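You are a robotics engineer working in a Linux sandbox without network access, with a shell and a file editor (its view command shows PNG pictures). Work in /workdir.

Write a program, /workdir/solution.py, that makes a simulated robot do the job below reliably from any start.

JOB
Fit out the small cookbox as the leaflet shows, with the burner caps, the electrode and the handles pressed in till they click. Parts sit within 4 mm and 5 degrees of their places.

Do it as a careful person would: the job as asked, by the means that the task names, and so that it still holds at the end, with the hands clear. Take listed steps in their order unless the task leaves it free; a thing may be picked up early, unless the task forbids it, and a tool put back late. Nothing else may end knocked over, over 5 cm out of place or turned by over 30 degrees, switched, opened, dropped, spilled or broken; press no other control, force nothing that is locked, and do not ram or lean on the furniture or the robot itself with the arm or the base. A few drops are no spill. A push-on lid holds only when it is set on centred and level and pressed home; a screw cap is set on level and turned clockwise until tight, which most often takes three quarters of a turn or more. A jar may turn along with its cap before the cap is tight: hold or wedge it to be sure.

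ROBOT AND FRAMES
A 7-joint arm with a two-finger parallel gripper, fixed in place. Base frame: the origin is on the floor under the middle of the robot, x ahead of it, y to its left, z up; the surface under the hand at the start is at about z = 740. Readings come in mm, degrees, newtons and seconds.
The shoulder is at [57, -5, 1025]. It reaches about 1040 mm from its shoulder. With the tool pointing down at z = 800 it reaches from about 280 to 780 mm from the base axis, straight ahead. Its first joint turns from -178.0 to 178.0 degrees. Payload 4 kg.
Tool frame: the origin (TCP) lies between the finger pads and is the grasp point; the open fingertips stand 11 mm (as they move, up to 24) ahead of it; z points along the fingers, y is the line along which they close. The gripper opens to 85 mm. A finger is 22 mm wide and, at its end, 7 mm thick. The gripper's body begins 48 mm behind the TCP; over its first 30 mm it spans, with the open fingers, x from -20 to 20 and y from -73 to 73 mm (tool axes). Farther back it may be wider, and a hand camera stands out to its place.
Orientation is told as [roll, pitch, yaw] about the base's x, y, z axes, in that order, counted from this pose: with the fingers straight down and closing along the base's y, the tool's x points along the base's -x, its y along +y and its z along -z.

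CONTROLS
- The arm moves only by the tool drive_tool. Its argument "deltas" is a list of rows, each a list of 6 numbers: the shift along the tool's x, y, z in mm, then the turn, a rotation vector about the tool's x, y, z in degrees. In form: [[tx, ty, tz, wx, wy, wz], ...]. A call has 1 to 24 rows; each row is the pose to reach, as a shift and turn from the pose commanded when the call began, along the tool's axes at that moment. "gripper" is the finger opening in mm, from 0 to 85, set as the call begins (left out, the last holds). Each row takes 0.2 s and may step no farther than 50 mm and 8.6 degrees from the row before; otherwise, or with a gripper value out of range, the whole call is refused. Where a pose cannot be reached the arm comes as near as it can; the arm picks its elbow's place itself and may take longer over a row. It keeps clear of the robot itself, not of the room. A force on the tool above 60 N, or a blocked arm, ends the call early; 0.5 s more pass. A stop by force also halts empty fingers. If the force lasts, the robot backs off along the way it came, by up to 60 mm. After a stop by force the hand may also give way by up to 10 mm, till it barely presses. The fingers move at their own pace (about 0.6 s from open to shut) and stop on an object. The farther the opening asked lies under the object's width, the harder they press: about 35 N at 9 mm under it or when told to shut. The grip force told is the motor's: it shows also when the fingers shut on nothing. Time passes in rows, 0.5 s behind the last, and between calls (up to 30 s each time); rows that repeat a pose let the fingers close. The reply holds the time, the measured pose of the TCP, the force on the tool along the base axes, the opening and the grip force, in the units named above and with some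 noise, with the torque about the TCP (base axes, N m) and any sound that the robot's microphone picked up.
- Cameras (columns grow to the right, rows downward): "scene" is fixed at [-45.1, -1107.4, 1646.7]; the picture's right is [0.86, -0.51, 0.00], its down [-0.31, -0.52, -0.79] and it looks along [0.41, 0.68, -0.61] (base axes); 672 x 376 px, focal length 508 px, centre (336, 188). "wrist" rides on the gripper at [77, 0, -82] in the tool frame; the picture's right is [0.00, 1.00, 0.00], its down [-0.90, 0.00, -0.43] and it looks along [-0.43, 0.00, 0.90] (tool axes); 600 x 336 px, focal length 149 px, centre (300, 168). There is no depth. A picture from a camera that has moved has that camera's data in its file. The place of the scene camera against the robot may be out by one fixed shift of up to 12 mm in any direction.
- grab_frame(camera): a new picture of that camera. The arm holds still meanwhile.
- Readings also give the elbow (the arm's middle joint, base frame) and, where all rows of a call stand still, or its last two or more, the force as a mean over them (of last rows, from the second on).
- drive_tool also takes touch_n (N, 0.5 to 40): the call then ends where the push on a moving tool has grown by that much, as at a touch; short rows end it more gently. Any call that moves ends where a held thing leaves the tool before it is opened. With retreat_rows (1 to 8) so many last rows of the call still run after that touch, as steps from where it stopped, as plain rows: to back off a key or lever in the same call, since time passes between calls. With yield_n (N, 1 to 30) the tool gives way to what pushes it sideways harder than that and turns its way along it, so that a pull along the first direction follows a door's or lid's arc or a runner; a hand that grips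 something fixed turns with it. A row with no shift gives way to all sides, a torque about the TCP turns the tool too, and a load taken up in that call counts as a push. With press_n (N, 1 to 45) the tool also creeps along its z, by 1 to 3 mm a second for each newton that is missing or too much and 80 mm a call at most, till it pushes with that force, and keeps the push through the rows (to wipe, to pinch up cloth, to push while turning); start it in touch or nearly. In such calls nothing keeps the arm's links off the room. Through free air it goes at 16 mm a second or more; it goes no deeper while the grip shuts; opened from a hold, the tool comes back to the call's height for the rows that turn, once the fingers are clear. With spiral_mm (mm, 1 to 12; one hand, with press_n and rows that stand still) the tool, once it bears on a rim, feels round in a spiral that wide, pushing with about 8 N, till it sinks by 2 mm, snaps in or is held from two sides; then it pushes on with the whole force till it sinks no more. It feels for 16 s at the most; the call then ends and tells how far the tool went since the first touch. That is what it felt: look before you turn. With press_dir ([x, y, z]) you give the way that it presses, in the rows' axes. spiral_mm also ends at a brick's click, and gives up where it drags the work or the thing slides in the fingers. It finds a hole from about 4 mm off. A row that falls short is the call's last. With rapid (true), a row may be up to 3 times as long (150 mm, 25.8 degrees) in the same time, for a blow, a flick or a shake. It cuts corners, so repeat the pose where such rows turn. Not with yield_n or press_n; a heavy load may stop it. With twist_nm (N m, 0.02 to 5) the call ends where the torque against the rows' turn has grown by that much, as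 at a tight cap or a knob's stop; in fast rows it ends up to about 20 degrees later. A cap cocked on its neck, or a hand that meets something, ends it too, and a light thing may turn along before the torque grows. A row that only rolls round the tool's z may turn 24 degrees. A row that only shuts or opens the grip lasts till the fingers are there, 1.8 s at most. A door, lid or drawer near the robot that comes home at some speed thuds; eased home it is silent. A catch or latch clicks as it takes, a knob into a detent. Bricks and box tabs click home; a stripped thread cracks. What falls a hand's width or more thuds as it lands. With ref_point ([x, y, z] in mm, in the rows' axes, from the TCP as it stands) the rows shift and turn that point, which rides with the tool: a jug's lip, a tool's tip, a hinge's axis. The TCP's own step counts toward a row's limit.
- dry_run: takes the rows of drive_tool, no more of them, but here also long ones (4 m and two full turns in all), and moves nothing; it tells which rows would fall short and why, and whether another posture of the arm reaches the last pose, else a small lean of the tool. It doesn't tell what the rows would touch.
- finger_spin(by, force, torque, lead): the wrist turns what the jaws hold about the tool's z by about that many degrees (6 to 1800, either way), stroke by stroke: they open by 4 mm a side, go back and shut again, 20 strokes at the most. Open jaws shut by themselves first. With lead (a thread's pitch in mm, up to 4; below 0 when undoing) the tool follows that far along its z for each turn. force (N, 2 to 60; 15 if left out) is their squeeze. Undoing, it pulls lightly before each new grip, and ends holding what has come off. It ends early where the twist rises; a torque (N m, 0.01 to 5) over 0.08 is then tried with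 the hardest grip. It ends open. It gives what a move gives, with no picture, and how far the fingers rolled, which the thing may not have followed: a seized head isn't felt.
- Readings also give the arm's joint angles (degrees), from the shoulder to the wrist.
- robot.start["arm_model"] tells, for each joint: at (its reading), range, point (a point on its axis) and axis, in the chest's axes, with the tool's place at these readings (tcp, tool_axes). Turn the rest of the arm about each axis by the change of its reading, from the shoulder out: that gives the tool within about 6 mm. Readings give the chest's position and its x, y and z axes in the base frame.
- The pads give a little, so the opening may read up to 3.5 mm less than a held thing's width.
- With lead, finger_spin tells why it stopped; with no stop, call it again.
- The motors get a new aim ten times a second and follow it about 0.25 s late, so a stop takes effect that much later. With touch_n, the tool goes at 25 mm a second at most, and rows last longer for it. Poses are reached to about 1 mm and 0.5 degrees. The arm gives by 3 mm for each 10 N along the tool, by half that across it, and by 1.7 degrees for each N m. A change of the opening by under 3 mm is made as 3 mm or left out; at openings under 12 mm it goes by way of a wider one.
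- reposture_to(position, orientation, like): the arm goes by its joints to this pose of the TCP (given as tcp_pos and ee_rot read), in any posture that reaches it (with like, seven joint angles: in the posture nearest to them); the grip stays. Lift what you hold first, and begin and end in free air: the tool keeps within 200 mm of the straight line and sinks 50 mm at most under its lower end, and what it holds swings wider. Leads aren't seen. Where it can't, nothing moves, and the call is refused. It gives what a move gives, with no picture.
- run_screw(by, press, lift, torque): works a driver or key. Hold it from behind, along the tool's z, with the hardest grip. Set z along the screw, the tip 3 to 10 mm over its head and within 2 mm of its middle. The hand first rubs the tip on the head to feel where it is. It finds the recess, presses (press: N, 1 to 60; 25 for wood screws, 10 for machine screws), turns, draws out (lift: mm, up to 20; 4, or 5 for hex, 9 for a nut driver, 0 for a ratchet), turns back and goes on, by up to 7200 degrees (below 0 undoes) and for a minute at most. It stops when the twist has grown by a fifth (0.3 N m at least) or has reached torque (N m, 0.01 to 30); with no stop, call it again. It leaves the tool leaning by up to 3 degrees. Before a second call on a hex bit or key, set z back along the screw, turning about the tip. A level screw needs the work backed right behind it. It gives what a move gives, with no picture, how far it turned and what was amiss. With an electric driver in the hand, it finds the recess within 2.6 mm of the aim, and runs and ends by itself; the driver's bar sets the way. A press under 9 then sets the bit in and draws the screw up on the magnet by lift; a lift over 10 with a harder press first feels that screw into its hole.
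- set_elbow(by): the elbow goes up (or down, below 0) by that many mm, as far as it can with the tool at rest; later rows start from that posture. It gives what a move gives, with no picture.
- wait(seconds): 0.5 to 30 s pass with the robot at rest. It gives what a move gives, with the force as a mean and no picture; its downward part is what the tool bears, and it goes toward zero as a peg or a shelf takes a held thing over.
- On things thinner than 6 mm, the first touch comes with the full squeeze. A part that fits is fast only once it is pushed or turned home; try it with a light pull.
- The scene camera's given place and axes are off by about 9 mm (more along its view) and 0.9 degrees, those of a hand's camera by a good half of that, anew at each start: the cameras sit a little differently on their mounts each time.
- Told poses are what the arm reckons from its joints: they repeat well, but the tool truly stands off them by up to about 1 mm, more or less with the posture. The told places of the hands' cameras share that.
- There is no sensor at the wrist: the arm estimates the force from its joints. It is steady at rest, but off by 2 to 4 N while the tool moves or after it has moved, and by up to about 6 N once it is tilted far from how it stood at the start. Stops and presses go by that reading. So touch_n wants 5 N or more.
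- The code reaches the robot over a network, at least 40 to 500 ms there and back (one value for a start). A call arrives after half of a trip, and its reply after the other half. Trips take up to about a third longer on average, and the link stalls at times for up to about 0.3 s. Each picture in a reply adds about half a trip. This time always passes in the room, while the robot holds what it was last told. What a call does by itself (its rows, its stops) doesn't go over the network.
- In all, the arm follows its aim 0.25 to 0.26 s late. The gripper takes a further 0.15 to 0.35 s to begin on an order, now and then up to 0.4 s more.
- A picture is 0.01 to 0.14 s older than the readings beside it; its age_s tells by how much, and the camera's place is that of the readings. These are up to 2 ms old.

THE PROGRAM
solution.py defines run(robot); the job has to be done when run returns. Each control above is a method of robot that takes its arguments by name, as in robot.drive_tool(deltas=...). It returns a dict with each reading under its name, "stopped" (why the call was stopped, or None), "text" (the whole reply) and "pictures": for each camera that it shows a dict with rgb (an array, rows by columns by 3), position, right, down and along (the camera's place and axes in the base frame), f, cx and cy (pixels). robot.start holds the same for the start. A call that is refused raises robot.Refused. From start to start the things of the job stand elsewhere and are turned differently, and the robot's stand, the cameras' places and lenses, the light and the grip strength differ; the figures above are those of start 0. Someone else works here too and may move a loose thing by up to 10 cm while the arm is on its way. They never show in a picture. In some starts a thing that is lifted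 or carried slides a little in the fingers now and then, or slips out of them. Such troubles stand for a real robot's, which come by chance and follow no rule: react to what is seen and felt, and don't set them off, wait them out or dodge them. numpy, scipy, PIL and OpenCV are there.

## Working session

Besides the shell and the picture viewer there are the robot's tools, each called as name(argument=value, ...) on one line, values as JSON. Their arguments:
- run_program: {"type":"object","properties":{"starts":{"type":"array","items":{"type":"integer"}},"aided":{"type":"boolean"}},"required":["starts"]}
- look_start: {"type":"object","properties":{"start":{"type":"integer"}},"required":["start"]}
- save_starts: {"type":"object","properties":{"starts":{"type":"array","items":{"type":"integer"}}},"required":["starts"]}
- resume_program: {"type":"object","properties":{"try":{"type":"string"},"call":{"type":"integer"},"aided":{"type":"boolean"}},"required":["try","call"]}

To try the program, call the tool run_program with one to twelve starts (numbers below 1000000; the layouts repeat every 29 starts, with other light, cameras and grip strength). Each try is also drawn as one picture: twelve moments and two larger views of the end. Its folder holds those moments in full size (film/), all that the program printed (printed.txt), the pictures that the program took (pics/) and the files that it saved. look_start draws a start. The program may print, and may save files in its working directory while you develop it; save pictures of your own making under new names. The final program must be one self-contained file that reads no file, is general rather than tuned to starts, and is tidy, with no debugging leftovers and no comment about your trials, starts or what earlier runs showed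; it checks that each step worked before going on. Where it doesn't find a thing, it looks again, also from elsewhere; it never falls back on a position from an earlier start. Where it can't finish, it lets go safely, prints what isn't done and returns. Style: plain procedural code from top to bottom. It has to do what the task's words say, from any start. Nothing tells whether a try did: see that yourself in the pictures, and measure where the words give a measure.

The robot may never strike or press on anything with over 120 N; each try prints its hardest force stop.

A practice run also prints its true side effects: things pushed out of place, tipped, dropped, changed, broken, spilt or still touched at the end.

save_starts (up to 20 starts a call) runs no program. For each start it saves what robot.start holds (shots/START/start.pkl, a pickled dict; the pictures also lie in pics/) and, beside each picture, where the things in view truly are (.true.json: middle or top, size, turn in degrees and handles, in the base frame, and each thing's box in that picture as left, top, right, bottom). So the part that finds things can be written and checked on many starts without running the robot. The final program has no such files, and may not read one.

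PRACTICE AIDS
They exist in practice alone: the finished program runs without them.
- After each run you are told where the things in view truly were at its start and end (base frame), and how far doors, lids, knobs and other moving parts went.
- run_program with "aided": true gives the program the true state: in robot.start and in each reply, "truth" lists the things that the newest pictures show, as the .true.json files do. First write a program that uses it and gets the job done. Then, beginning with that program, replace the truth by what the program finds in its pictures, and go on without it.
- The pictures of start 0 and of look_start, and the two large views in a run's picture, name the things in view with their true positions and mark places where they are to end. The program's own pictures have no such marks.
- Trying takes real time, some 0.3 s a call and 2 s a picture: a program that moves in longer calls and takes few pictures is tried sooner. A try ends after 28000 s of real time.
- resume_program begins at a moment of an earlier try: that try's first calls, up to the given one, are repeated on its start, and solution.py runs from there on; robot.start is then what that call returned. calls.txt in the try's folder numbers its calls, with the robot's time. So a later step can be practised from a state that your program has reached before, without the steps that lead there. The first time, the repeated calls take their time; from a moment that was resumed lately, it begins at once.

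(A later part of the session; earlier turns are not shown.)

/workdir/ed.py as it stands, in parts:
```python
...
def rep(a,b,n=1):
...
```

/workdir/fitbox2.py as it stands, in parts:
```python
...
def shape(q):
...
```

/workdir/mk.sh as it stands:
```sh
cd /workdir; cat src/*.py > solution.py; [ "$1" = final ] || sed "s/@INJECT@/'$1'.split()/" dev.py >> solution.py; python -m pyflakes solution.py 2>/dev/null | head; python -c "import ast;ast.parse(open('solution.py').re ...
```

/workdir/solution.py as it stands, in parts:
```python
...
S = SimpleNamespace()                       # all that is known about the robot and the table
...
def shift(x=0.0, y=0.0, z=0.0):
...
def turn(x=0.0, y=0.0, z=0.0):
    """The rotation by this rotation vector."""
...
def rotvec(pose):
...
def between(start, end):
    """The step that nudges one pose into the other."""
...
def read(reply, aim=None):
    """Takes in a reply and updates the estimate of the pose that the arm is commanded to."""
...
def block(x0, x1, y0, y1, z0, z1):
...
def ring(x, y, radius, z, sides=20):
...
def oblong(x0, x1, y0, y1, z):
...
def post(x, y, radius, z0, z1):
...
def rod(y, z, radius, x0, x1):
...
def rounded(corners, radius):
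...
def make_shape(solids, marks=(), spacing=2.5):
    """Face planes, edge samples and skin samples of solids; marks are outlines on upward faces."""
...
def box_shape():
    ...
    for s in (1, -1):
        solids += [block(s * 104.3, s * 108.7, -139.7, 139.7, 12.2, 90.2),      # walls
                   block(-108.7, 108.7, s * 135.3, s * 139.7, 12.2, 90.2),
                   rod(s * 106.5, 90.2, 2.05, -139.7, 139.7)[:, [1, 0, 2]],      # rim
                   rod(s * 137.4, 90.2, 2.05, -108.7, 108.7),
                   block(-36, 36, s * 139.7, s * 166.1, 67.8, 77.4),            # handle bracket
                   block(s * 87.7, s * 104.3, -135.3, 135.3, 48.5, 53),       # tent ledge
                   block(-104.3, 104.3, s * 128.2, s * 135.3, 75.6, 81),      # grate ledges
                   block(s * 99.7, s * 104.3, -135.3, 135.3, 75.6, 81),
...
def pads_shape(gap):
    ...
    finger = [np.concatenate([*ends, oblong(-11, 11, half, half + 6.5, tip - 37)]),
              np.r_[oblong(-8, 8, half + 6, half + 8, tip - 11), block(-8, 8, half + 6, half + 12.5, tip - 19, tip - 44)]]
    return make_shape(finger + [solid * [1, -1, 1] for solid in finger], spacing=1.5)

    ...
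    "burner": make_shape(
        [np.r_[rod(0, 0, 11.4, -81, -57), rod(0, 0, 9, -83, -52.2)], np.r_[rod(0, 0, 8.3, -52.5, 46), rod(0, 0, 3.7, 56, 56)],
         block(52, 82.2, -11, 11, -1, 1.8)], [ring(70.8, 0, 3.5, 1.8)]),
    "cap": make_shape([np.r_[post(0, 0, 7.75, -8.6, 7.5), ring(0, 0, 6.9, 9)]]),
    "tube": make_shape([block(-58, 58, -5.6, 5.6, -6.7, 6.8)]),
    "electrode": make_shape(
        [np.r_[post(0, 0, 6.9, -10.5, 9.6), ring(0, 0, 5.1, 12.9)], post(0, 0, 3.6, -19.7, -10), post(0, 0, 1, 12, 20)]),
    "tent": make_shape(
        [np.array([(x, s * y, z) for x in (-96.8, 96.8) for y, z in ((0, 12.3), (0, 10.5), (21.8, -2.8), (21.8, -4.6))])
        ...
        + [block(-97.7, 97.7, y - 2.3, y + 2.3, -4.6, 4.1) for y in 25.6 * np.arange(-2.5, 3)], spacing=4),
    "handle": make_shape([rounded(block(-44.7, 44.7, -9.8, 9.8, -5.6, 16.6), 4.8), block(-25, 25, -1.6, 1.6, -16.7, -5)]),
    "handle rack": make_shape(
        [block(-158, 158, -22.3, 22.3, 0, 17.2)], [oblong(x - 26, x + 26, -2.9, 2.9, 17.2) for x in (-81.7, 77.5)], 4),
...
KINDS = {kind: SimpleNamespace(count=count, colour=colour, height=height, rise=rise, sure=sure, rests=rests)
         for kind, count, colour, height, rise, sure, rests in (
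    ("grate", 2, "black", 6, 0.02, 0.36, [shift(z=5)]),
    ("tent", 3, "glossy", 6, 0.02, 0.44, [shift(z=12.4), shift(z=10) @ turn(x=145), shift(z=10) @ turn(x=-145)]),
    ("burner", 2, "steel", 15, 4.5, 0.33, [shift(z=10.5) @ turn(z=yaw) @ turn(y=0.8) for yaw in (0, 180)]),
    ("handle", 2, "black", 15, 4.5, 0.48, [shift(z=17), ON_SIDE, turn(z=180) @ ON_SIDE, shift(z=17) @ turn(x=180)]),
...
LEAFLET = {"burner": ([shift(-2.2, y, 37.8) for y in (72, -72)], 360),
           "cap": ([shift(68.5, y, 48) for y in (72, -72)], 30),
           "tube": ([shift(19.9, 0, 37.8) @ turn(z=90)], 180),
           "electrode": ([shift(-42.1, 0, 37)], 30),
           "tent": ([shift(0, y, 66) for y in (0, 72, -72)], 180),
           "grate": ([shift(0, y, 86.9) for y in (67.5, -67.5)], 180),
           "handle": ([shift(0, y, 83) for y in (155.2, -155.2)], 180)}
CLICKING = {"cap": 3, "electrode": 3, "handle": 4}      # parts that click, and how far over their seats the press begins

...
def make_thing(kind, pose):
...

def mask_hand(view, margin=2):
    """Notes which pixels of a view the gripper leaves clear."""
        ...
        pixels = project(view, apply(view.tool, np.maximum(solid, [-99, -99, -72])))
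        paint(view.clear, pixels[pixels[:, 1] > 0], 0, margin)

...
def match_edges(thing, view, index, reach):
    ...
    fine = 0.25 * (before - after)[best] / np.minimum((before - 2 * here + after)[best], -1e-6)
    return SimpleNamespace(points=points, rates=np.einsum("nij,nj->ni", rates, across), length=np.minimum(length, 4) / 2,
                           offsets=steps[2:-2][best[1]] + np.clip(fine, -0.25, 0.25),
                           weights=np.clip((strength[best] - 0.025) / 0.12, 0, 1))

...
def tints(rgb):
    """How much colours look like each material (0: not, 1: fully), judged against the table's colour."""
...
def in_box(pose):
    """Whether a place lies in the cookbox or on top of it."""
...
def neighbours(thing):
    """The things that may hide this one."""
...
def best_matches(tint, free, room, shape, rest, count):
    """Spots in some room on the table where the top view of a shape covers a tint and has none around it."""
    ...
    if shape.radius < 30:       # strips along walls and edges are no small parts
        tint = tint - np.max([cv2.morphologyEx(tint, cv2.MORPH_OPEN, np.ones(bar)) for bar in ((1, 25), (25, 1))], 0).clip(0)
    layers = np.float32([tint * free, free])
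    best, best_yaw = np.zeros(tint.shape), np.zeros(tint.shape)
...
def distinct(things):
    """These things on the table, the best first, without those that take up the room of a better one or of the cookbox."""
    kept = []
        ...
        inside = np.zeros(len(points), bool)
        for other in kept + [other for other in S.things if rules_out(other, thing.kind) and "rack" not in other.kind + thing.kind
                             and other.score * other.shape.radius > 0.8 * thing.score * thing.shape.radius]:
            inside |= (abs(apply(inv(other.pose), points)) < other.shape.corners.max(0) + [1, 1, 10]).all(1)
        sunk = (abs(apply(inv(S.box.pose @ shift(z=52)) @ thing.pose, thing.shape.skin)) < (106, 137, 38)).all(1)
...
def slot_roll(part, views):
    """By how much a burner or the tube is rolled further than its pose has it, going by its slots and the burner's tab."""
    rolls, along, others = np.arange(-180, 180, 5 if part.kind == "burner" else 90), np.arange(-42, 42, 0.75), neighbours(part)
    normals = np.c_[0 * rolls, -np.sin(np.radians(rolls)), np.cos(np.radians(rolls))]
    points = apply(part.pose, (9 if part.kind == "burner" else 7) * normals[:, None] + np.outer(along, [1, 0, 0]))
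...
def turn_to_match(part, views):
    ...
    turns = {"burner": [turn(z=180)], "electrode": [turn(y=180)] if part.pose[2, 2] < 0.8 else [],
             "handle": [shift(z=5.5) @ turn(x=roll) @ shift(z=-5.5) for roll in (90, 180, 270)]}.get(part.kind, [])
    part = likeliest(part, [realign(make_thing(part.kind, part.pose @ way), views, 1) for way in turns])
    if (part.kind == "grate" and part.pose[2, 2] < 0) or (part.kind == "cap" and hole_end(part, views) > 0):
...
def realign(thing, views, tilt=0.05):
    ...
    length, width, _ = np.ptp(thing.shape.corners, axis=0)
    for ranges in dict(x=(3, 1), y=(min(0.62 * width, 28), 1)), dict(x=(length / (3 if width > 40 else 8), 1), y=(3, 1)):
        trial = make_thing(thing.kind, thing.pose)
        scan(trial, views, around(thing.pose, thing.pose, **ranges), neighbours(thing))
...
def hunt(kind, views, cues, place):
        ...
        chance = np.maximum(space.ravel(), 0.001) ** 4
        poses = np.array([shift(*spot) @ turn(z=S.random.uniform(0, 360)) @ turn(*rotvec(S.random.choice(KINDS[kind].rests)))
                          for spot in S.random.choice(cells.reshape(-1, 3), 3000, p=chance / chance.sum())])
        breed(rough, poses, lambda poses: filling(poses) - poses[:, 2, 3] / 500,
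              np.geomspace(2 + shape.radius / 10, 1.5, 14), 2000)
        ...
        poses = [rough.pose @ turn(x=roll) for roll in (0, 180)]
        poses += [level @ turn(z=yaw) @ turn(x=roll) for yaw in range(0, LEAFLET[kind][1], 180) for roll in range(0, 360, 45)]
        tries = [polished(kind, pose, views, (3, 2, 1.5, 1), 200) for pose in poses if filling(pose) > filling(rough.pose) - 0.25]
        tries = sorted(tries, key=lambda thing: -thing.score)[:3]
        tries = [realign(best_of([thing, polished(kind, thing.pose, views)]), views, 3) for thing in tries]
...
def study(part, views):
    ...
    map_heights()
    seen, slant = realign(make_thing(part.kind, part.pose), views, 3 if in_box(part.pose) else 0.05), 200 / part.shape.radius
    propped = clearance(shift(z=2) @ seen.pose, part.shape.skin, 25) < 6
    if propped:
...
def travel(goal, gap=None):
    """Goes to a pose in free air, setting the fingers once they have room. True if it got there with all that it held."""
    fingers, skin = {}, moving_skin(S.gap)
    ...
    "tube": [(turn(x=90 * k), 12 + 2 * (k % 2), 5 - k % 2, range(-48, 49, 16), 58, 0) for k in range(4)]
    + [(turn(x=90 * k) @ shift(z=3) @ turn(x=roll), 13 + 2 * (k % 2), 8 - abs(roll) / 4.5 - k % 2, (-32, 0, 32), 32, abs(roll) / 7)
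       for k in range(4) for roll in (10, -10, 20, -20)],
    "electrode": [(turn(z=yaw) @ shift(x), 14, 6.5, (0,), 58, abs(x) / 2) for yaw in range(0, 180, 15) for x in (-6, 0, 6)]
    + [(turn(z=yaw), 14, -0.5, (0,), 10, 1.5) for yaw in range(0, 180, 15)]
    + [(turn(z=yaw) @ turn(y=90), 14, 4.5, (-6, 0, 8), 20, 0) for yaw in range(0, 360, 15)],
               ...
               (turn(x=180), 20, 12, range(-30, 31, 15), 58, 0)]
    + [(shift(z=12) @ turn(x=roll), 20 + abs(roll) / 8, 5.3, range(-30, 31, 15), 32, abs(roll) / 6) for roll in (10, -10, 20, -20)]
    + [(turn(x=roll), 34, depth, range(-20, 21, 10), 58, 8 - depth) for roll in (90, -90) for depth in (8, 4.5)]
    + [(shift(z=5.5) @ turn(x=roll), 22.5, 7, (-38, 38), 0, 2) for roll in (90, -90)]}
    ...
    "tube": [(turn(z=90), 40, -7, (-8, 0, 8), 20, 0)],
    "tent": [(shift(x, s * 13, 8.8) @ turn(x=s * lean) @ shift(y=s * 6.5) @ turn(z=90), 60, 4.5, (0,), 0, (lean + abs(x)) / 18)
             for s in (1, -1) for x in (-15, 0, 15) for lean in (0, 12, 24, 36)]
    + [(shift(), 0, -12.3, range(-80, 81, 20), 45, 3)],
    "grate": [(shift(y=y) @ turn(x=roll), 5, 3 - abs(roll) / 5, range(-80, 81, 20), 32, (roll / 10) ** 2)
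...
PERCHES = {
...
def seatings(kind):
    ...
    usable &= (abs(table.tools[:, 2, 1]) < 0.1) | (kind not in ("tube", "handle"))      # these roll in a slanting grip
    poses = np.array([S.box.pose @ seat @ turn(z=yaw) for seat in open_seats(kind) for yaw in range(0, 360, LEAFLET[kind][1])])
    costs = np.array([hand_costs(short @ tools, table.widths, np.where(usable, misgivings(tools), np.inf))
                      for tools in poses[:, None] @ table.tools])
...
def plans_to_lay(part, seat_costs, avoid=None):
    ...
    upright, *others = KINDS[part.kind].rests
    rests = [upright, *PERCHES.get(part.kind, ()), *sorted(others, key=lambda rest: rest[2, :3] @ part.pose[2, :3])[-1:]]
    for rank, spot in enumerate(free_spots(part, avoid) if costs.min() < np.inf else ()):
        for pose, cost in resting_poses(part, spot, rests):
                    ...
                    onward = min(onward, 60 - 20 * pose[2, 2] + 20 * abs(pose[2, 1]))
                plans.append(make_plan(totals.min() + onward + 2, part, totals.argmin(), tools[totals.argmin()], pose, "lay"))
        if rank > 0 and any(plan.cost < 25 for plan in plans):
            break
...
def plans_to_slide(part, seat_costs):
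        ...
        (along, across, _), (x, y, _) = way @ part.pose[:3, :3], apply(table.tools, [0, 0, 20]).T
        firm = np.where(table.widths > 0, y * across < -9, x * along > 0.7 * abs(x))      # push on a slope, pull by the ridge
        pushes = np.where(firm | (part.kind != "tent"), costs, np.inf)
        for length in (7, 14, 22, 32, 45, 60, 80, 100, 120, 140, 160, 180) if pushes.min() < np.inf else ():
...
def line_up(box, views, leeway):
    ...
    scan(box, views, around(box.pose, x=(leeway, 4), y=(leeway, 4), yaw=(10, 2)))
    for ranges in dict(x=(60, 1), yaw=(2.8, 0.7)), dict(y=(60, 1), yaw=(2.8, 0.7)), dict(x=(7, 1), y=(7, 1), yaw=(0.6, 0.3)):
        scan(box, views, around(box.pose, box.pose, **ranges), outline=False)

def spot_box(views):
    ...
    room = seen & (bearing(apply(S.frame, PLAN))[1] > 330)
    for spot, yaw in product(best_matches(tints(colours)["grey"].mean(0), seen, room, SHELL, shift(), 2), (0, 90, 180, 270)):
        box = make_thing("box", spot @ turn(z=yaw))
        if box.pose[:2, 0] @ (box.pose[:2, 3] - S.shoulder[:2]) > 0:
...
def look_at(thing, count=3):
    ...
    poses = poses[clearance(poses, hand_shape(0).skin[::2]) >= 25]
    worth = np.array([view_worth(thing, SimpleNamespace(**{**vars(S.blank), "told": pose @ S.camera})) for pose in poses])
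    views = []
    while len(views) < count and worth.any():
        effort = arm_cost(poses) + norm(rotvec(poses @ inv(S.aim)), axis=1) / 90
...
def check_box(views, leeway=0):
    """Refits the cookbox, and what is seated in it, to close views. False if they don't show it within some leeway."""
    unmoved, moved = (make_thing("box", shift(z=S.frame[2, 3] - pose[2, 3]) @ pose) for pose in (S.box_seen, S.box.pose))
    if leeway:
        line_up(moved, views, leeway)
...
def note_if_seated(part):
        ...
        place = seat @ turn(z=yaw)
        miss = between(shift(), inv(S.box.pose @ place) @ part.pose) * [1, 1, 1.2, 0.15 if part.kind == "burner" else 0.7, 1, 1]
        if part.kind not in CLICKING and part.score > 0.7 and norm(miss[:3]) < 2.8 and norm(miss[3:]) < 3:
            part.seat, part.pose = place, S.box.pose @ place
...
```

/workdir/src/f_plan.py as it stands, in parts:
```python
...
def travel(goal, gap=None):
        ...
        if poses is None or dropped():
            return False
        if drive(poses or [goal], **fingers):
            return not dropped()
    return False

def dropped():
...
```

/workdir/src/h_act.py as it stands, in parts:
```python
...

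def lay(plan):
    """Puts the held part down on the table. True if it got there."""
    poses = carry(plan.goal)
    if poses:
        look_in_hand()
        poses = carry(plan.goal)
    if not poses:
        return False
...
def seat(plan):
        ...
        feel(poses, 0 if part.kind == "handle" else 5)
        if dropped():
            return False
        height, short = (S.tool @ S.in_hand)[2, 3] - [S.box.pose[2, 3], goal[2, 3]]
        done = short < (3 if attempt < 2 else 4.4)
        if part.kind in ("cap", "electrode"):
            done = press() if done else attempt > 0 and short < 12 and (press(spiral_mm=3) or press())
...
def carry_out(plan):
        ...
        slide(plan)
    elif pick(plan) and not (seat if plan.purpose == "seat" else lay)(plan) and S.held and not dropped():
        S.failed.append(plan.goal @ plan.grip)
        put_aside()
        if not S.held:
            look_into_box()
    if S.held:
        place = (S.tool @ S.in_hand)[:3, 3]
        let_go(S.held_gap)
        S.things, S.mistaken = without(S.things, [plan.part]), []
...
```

```bash
cd /workdir && cat > e_tidy.py <<'EOF'
from ed import *
rep('''              np.r_[oblong(-8, 8, half + 6, half + 8, tip - 11), block(-8, 8, half + 6, half + 12.5, tip - 19, tip - 44)]]''',
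'''              np.r_[oblong(-8, 8, half + 6, half + 8, tip - 11),
                    block(-8, 8, half + 6, half + 12.5, tip - 19, tip - 44)]]''')
rep('''        [np.r_[rod(0, 0, 11.4, -81, -57), rod(0, 0, 9, -83, -52.2)], np.r_[rod(0, 0, 8.3, -52.5, 46), rod(0, 0, 3.7, 56, 56)],
''','''        [np.r_[rod(0, 0, 11.4, -81, -57), rod(0, 0, 9, -83, -52.2)],
         np.r_[rod(0, 0, 8.3, -52.5, 46), rod(0, 0, 3.7, 56, 56)],
''')
rep('''ring(0, 0, 5.1, 12.9)], post(0, 0, 3.6, -19.7, -10), post(0, 0, 1, 12, 20)]),''','''ring(0, 0, 5.1, 12.9)],
         post(0, 0, 3.6, -19.7, -10), post(0, 0, 1, 12, 20)]),''')
rep('''    "handle": make_shape([rounded(''','''    "handle": make_shape(
        [rounded(''')
rep('''CLICKING = {"cap": 3, "electrode": 3, "handle": 4}      # parts that click, and how far over their seats the press begins''',
'''
# The parts that click, and how far over their seats the press begins.
CLICKING = {"cap": 3, "electrode": 3, "handle": 4}''')
rep('''rates, across), length=np.minimum(length, 4) / 2,
''','''rates, across),
                           length=np.minimum(length, 4) / 2,
''')
rep('''        tint = tint - np.max([cv2.morphologyEx(tint, cv2.MORPH_OPEN, np.ones(bar)) for bar in ((1, 25), (25, 1))], 0).clip(0)
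''','''        strips = [cv2.morphologyEx(tint, cv2.MORPH_OPEN, np.ones(bar)) for bar in ((1, 25), (25, 1))]
        tint = tint - np.max(strips, 0).clip(0)
''')
rep('''"""These things on the table, the best first, without those that take up the room of a better one or of the cookbox."""''',
'''"""These things, the best first, without those that take up the room of a better one or of the cookbox."""''')
rep('''        for other in kept + [other for other in S.things if rules_out(other, thing.kind) and "rack" not in other.kind + thing.kind
                             and other.score * other.shape.radius > 0.8 * thing.score * thing.shape.radius]:
''','''        better = [other for other in S.things if rules_out(other, thing.kind) and "rack" not in other.kind + thing.kind
                  and other.score * other.shape.radius > 0.8 * thing.score * thing.shape.radius]
        for other in kept + better:
''')
rep('''"""By how much a burner or the tube is rolled further than its pose has it, going by its slots and the burner's tab."""''',
'''"""By how much a burner or the tube is rolled beyond its pose, going by its slots and the burner's tab."""''')
rep('''    rolls, along, others = np.arange(-180, 180, 5 if part.kind == "burner" else 90), np.arange(-42, 42, 0.75), neighbours(part)
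''','''    rolls = np.arange(-180, 180, 5 if part.kind == "burner" else 90)
    along, others = np.arange(-42, 42, 0.75), neighbours(part)
''')
rep('''    for ranges in dict(x=(3, 1), y=(min(0.62 * width, 28), 1)), dict(x=(length / (3 if width > 40 else 8), 1), y=(3, 1)):
''','''    for ranges in (dict(x=(3, 1), y=(min(0.62 * width, 28), 1)),
                   dict(x=(length / (3 if width > 40 else 8), 1), y=(3, 1))):
''')
rep('''        poses = np.array([shift(*spot) @ turn(z=S.random.uniform(0, 360)) @ turn(*rotvec(S.random.choice(KINDS[kind].rests)))
''','''        poses = np.array([shift(*spot) @ turn(z=S.random.uniform(0, 360))
                          @ turn(*rotvec(S.random.choice(KINDS[kind].rests)))
''')
rep('''turn(x=roll) for yaw in range(0, LEAFLET[kind][1], 180) for roll in range(0, 360, 45)]''','''turn(x=roll)
                  for yaw in range(0, LEAFLET[kind][1], 180) for roll in range(0, 360, 45)]''')
rep('''(3, 2, 1.5, 1), 200) for pose in poses if filling''','''(3, 2, 1.5, 1), 200)
                 for pose in poses if filling''')
rep('''    seen, slant = realign(make_thing(part.kind, part.pose), views, 3 if in_box(part.pose) else 0.05), 200 / part.shape.radius
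''','''    seen = realign(make_thing(part.kind, part.pose), views, 3 if in_box(part.pose) else 0.05)
    slant = 200 / part.shape.radius
''')
rep('''"""Goes to a pose in free air, setting the fingers once they have room. True if it got there with all that it held."""''',
'''"""Goes to a pose in free air, setting the fingers once they have room. True if it arrives with what it held."""''')
rep('''    + [(turn(x=90 * k) @ shift(z=3) @ turn(x=roll), 13 + 2 * (k % 2), 8 - abs(roll) / 4.5 - k % 2, (-32, 0, 32), 32, abs(roll) / 7)
       for k in range(4) for roll in (10, -10, 20, -20)],''','''    + [(turn(x=90 * k) @ shift(z=3) @ turn(x=roll), 13 + 2 * (k % 2), 8 - abs(roll) / 4.5 - k % 2,
        (-32, 0, 32), 32, abs(roll) / 7) for k in range(4) for roll in (10, -10, 20, -20)],''')
rep('''14, 6.5, (0,), 58, abs(x) / 2) for yaw in range(0, 180, 15) for x in (-6, 0, 6)]''','''14, 6.5, (0,), 58, abs(x) / 2)
                  for yaw in range(0, 180, 15) for x in (-6, 0, 6)]''')
rep('''32, abs(roll) / 6) for roll in (10, -10, 20, -20)]''','''32, abs(roll) / 6)
       for roll in (10, -10, 20, -20)]''')
rep('''@ turn(z=90), 60, 4.5, (0,), 0, (lean + abs(x)) / 18)
             for s in (1, -1) for x in (-15, 0, 15) for lean in (0, 12, 24, 36)]''','''@ turn(z=90),
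              60, 4.5, (0,), 0, (lean + abs(x)) / 18)
             for s in (1, -1) for x in (-15, 0, 15) for lean in (0, 12, 24, 36)]''')
rep('''seat @ turn(z=yaw) for seat in open_seats(kind) for yaw in range(0, 360, LEAFLET[kind][1])])''','''seat @ turn(z=yaw)
                      for seat in open_seats(kind) for yaw in range(0, 360, LEAFLET[kind][1])])''')
rep('''    rests = [upright, *PERCHES.get(part.kind, ()), *sorted(others, key=lambda rest: rest[2, :3] @ part.pose[2, :3])[-1:]]
''','''    others = sorted(others, key=lambda rest: rest[2, :3] @ part.pose[2, :3])
    rests = [upright, *PERCHES.get(part.kind, ()), *others[-1:]]
''')
rep('''                plans.append(make_plan(totals.min() + onward + 2, part, totals.argmin(), tools[totals.argmin()], pose, "lay"))
''','''                grip = totals.argmin()
                plans.append(make_plan(totals[grip] + onward + 2, part, grip, tools[grip], pose, "lay"))
''')
rep('''        firm = np.where(table.widths > 0, y * across < -9, x * along > 0.7 * abs(x))      # push on a slope, pull by the ridge
''','''        # A tent is pushed on a slope or pulled by its ridge.
        firm = np.where(table.widths > 0, y * across < -9, x * along > 0.7 * abs(x))
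''')
rep('''    for ranges in dict(x=(60, 1), yaw=(2.8, 0.7)), dict(y=(60, 1), yaw=(2.8, 0.7)), dict(x=(7, 1), y=(7, 1), yaw=(0.6, 0.3)):
''','''    for ranges in (dict(x=(60, 1), yaw=(2.8, 0.7)), dict(y=(60, 1), yaw=(2.8, 0.7)),
                   dict(x=(7, 1), y=(7, 1), yaw=(0.6, 0.3))):
''')
rep('''    for spot, yaw in product(best_matches(tints(colours)["grey"].mean(0), seen, room, SHELL, shift(), 2), (0, 90, 180, 270)):
''','''    spots = best_matches(tints(colours)["grey"].mean(0), seen, room, SHELL, shift(), 2)
    for spot, yaw in product(spots, (0, 90, 180, 270)):
''')
rep('''    worth = np.array([view_worth(thing, SimpleNamespace(**{**vars(S.blank), "told": pose @ S.camera})) for pose in poses])
''','''    worth = np.array([view_worth(thing, SimpleNamespace(**{**vars(S.blank), "told": pose @ S.camera}))
                      for pose in poses])
''')
rep('''@ pose) for pose in (S.box_seen, S.box.pose))''','''@ pose)
                      for pose in (S.box_seen, S.box.pose))''')
rep('''        miss = between(shift(), inv(S.box.pose @ place) @ part.pose) * [1, 1, 1.2, 0.15 if part.kind == "burner" else 0.7, 1, 1]
''','''        weights = [1, 1, 1.2, 0.15 if part.kind == "burner" else 0.7, 1, 1]
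        miss = between(shift(), inv(S.box.pose @ place) @ part.pose) * weights
''')
rep('def mask_hand(view, margin=2):','def mask_hand(view):')
rep('pixels[pixels[:, 1] > 0], 0, margin)','pixels[pixels[:, 1] > 0], 0, 2)')
rep('''                   block(s * 87.7, s * 104.3, -135.3, 135.3, 48.5, 53),       # tent ledge
                   block(-104.3, 104.3, s * 128.2, s * 135.3, 75.6, 81),      # grate ledges''','''                   block(s * 87.7, s * 104.3, -135.3, 135.3, 48.5, 53),         # tent ledge
                   block(-104.3, 104.3, s * 128.2, s * 135.3, 75.6, 81),        # grate ledges''')
rep('''12.2, 90.2),      # walls''','''12.2, 90.2),      # walls''')
rep('''[:, [1, 0, 2]],      # rim''','''[:, [1, 0, 2]],     # rim''')
rep('''}


SHELL =''','''}
SHELL =''')
EOF
grep -n "mask_hand" src/*.py; python e_tidy.py && awk 'length>120 {print FILENAME": "FNR": "$0}' src/*.py; bash mk.sh final; cat old/src_ctx9a/*.py > /tmp/old_sol.py; python - <<'EOF'
import ast,difflib
a=ast.unparse(ast.parse(open('/tmp/old_sol.py').read())).split('\n'); b=ast.unparse(ast.parse(open('/workdir/solution.py').read())).split('\n')
for l in difflib.unified_diff(a,b,n=0,lineterm=''):
    if not l.startswith('@@'): print(l[:220])
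# unused names
import re
s=open('/workdir/solution.py').read()
for n in re.findall(r'^def (\w+)',s,re.M)+re.findall(r'^([A-Z_]+) =',s,re.M):
    if len(re.findall(r'\b%s\b'%n,s))<2: print('UNUSED',n)
for n in set(re.findall(r'\bS\.(\w+)',s)):
    if len(re.findall(r'S\.%s\b'%n,s))<2: print('UNUSED S.',n)
EOF
```

```text
src/c_vision.py:25:    mask_hand(view)
src/c_vision.py:50:def mask_hand(view, margin=2):
src/g_look.py:62:        mask_hand(view)
src/h_act.py: 185:         tipped = (inv(S.box.pose) @ part.pose)[0, 2] * part.shape.radius     # a long part tips away from a wall that it met
src/h_act.py: 236:         if dropped() or (np.isfinite(costs).any() and lay(SimpleNamespace(goal=poses[costs.argmin()], width=S.held_gap))):
1847 solution.py
--- 
+++ 
-def mask_hand(view, margin=2):
+def mask_hand(view):
-        paint(view.clear, pixels[pixels[:, 1] > 0], 0, margin)
+        paint(view.clear, pixels[pixels[:, 1] > 0], 0, 2)
-        tint = tint - np.max([cv2.morphologyEx(tint, cv2.MORPH_OPEN, np.ones(bar)) for bar in ((1, 25), (25, 1))], 0).clip(0)
+        strips = [cv2.morphologyEx(tint, cv2.MORPH_OPEN, np.ones(bar)) for bar in ((1, 25), (25, 1))]
+        tint = tint - np.max(strips, 0).clip(0)
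-    """These things on the table, the best first, without those that take up the room of a better one or of the cookbox."""
+    """These things, the best first, without those that take up the room of a better one or of the cookbox."""
-        for other in kept + [other for other in S.things if rules_out(other, thing.kind) and 'rack' not in other.kind + thing.kind and (other.score * other.shape.radius > 0.8 * thing.score * thing.shape.radius)]:
+        better = [other for other in S.things if rules_out(other, thing.kind) and 'rack' not in other.kind + thing.kind and (other.score * other.shape.radius > 0.8 * thing.score * thing.shape.radius)]
+        for other in kept + better:
-    """By how much a burner or the tube is rolled further than its pose has it, going by its slots and the burner's tab."""
-    rolls, along, others = (np.arange(-180, 180, 5 if part.kind == 'burner' else 90), np.arange(-42, 42, 0.75), neighbours(part))
+    """By how much a burner or the tube is rolled beyond its pose, going by its slots and the burner's tab."""
+    rolls = np.arange(-180, 180, 5 if part.kind == 'burner' else 90)
+    along, others = (np.arange(-42, 42, 0.75), neighbours(part))
-    seen, slant = (realign(make_thing(part.kind, part.pose), views, 3 if in_box(part.pose) else 0.05), 200 / part.shape.radius)
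+    seen = realign(make_thing(part.kind, part.pose), views, 3 if in_box(part.pose) else 0.05)
+    slant = 200 / part.shape.radius
-    """Goes to a pose in free air, setting the fingers once they have room. True if it got there with all that it held."""
+    """Goes to a pose in free air, setting the fingers once they have room. True if it arrives with what it held."""
-    rests = [upright, *PERCHES.get(part.kind, ()), *sorted(others, key=lambda rest: rest[2, :3] @ part.pose[2, :3])[-1:]]
+    others = sorted(others, key=lambda rest: rest[2, :3] @ part.pose[2, :3])
+    rests = [upright, *PERCHES.get(part.kind, ()), *others[-1:]]
-                plans.append(make_plan(totals.min() + onward + 2, part, totals.argmin(), tools[totals.argmin()], pose, 'lay'))
+                grip = totals.argmin()
+                plans.append(make_plan(totals[grip] + onward + 2, part, grip, tools[grip], pose, 'lay'))
-    for spot, yaw in product(best_matches(tints(colours)['grey'].mean(0), seen, room, SHELL, shift(), 2), (0, 90, 180, 270)):
+    spots = best_matches(tints(colours)['grey'].mean(0), seen, room, SHELL, shift(), 2)
+    for spot, yaw in product(spots, (0, 90, 180, 270)):
-        miss = between(shift(), inv(S.box.pose @ place) @ part.pose) * [1, 1, 1.2, 0.15 if part.kind == 'burner' else 0.7, 1, 1]
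+        weights = [1, 1, 1.2, 0.15 if part.kind == 'burner' else 0.7, 1, 1]
+        miss = between(shift(), inv(S.box.pose @ place) @ part.pose) * weights
UNUSED run
```

```bash
cd /workdir && cat > e_tidy2.py <<'EOF'
from ed import *
rep('''        tipped = (inv(S.box.pose) @ part.pose)[0, 2] * part.shape.radius     # a long part tips away from a wall that it met
''','''        # A long part tips away from a wall that it met.
        tipped = (inv(S.box.pose) @ part.pose)[0, 2] * part.shape.radius
''')
rep('''        if dropped() or (np.isfinite(costs).any() and lay(SimpleNamespace(goal=poses[costs.argmin()], width=S.held_gap))):
            return
''','''        if dropped():
            return
        if np.isfinite(costs).any() and lay(poses[costs.argmin()], S.held_gap):
            return
''')
rep('''def lay(plan):
    """Puts the held part down on the table. True if it got there."""
    poses = carry(plan.goal)
    if poses:
        look_in_hand()
        poses = carry(plan.goal)
''','''def lay(goal, width):
    """Puts the held part down on the table. True if it got there."""
    poses = carry(goal)
    if poses:
        look_in_hand()
        poses = carry(goal)
''')
rep('''        return False
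    let_go(plan.width)
    return True
''','''        return False
    let_go(width)
    return True
''')
rep('''    elif pick(plan) and not (seat if plan.purpose == "seat" else lay)(plan) and S.held and not dropped():
        S.failed.append(plan.goal @ plan.grip)
        put_aside()
        if not S.held:
            look_into_box()
    if S.held:
        place = (S.tool @ S.in_hand)[:3, 3]
''','''    elif pick(plan):
        placed = seat(plan) if plan.purpose == "seat" else lay(plan.goal, plan.width)
        if not placed and S.held and not dropped():
            S.failed.append(plan.goal @ plan.grip)
            put_aside()
            if not S.held:
                look_into_box()
    if S.held:
        print(f"The {plan.part.kind} slipped out of the fingers.")
        place = (S.tool @ S.in_hand)[:3, 3]
''')
EOF
python e_tidy2.py && bash mk.sh final; ls; ls tries 2>/dev/null | tail -3; d=$(ls -d */*023_start99* 2>/dev/null | head -1); echo $d; ls $d | grep -v pkl; head -8 $d/calls.txt | cut -c1-200; grep -v "drive_tool\|grab_frame" $d/calls.txt | head
```

```text
1853 solution.py
base.py
be.sh
bench.py
box2.pkl
boxes.pkl
cal.pkl
collect.py
det.sh
det_a.pkl
det_b.pkl
dev.py
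dim2.py
dim3.py
dim4.py
dimfit.py
e_tidy.py
e_tidy2.py
ed.py
exp.py
exph.py
fitbox2.py
fitpad.py
fitparts.py
ins.py
js.py
lay.py
lg.sh
lst.py
mk.sh
mont.py
odd.py
off.py
old
pics
pl.sh
runs
shots
show.py
solution.py
src
start0
story.py
t.py
t1.py
t10.py
t11.py
t12.py
t13.py
t14.py
t15.py
t16.py
t17.py
t18.py
t19.py
t2.py
t20.py
t21.py
t22.py
t23.py
t24.py
t25.py
t26.py
t3.py
t4.py
t5.py
t6.py
t7.py
t8.py
t9.py
v
runs/023_start99
calls.txt
film
film.png
log.txt
moves.txt
pics
printed.txt
solution.py
table.npz
1 5.6 s drive_tool
2 5.8 s grab_frame
3 7.9 s drive_tool
4 8.1 s grab_frame
5 9.8 s drive_tool
6 10.0 s grab_frame
7 20.9 s drive_tool
8 21.0 s grab_frame
```

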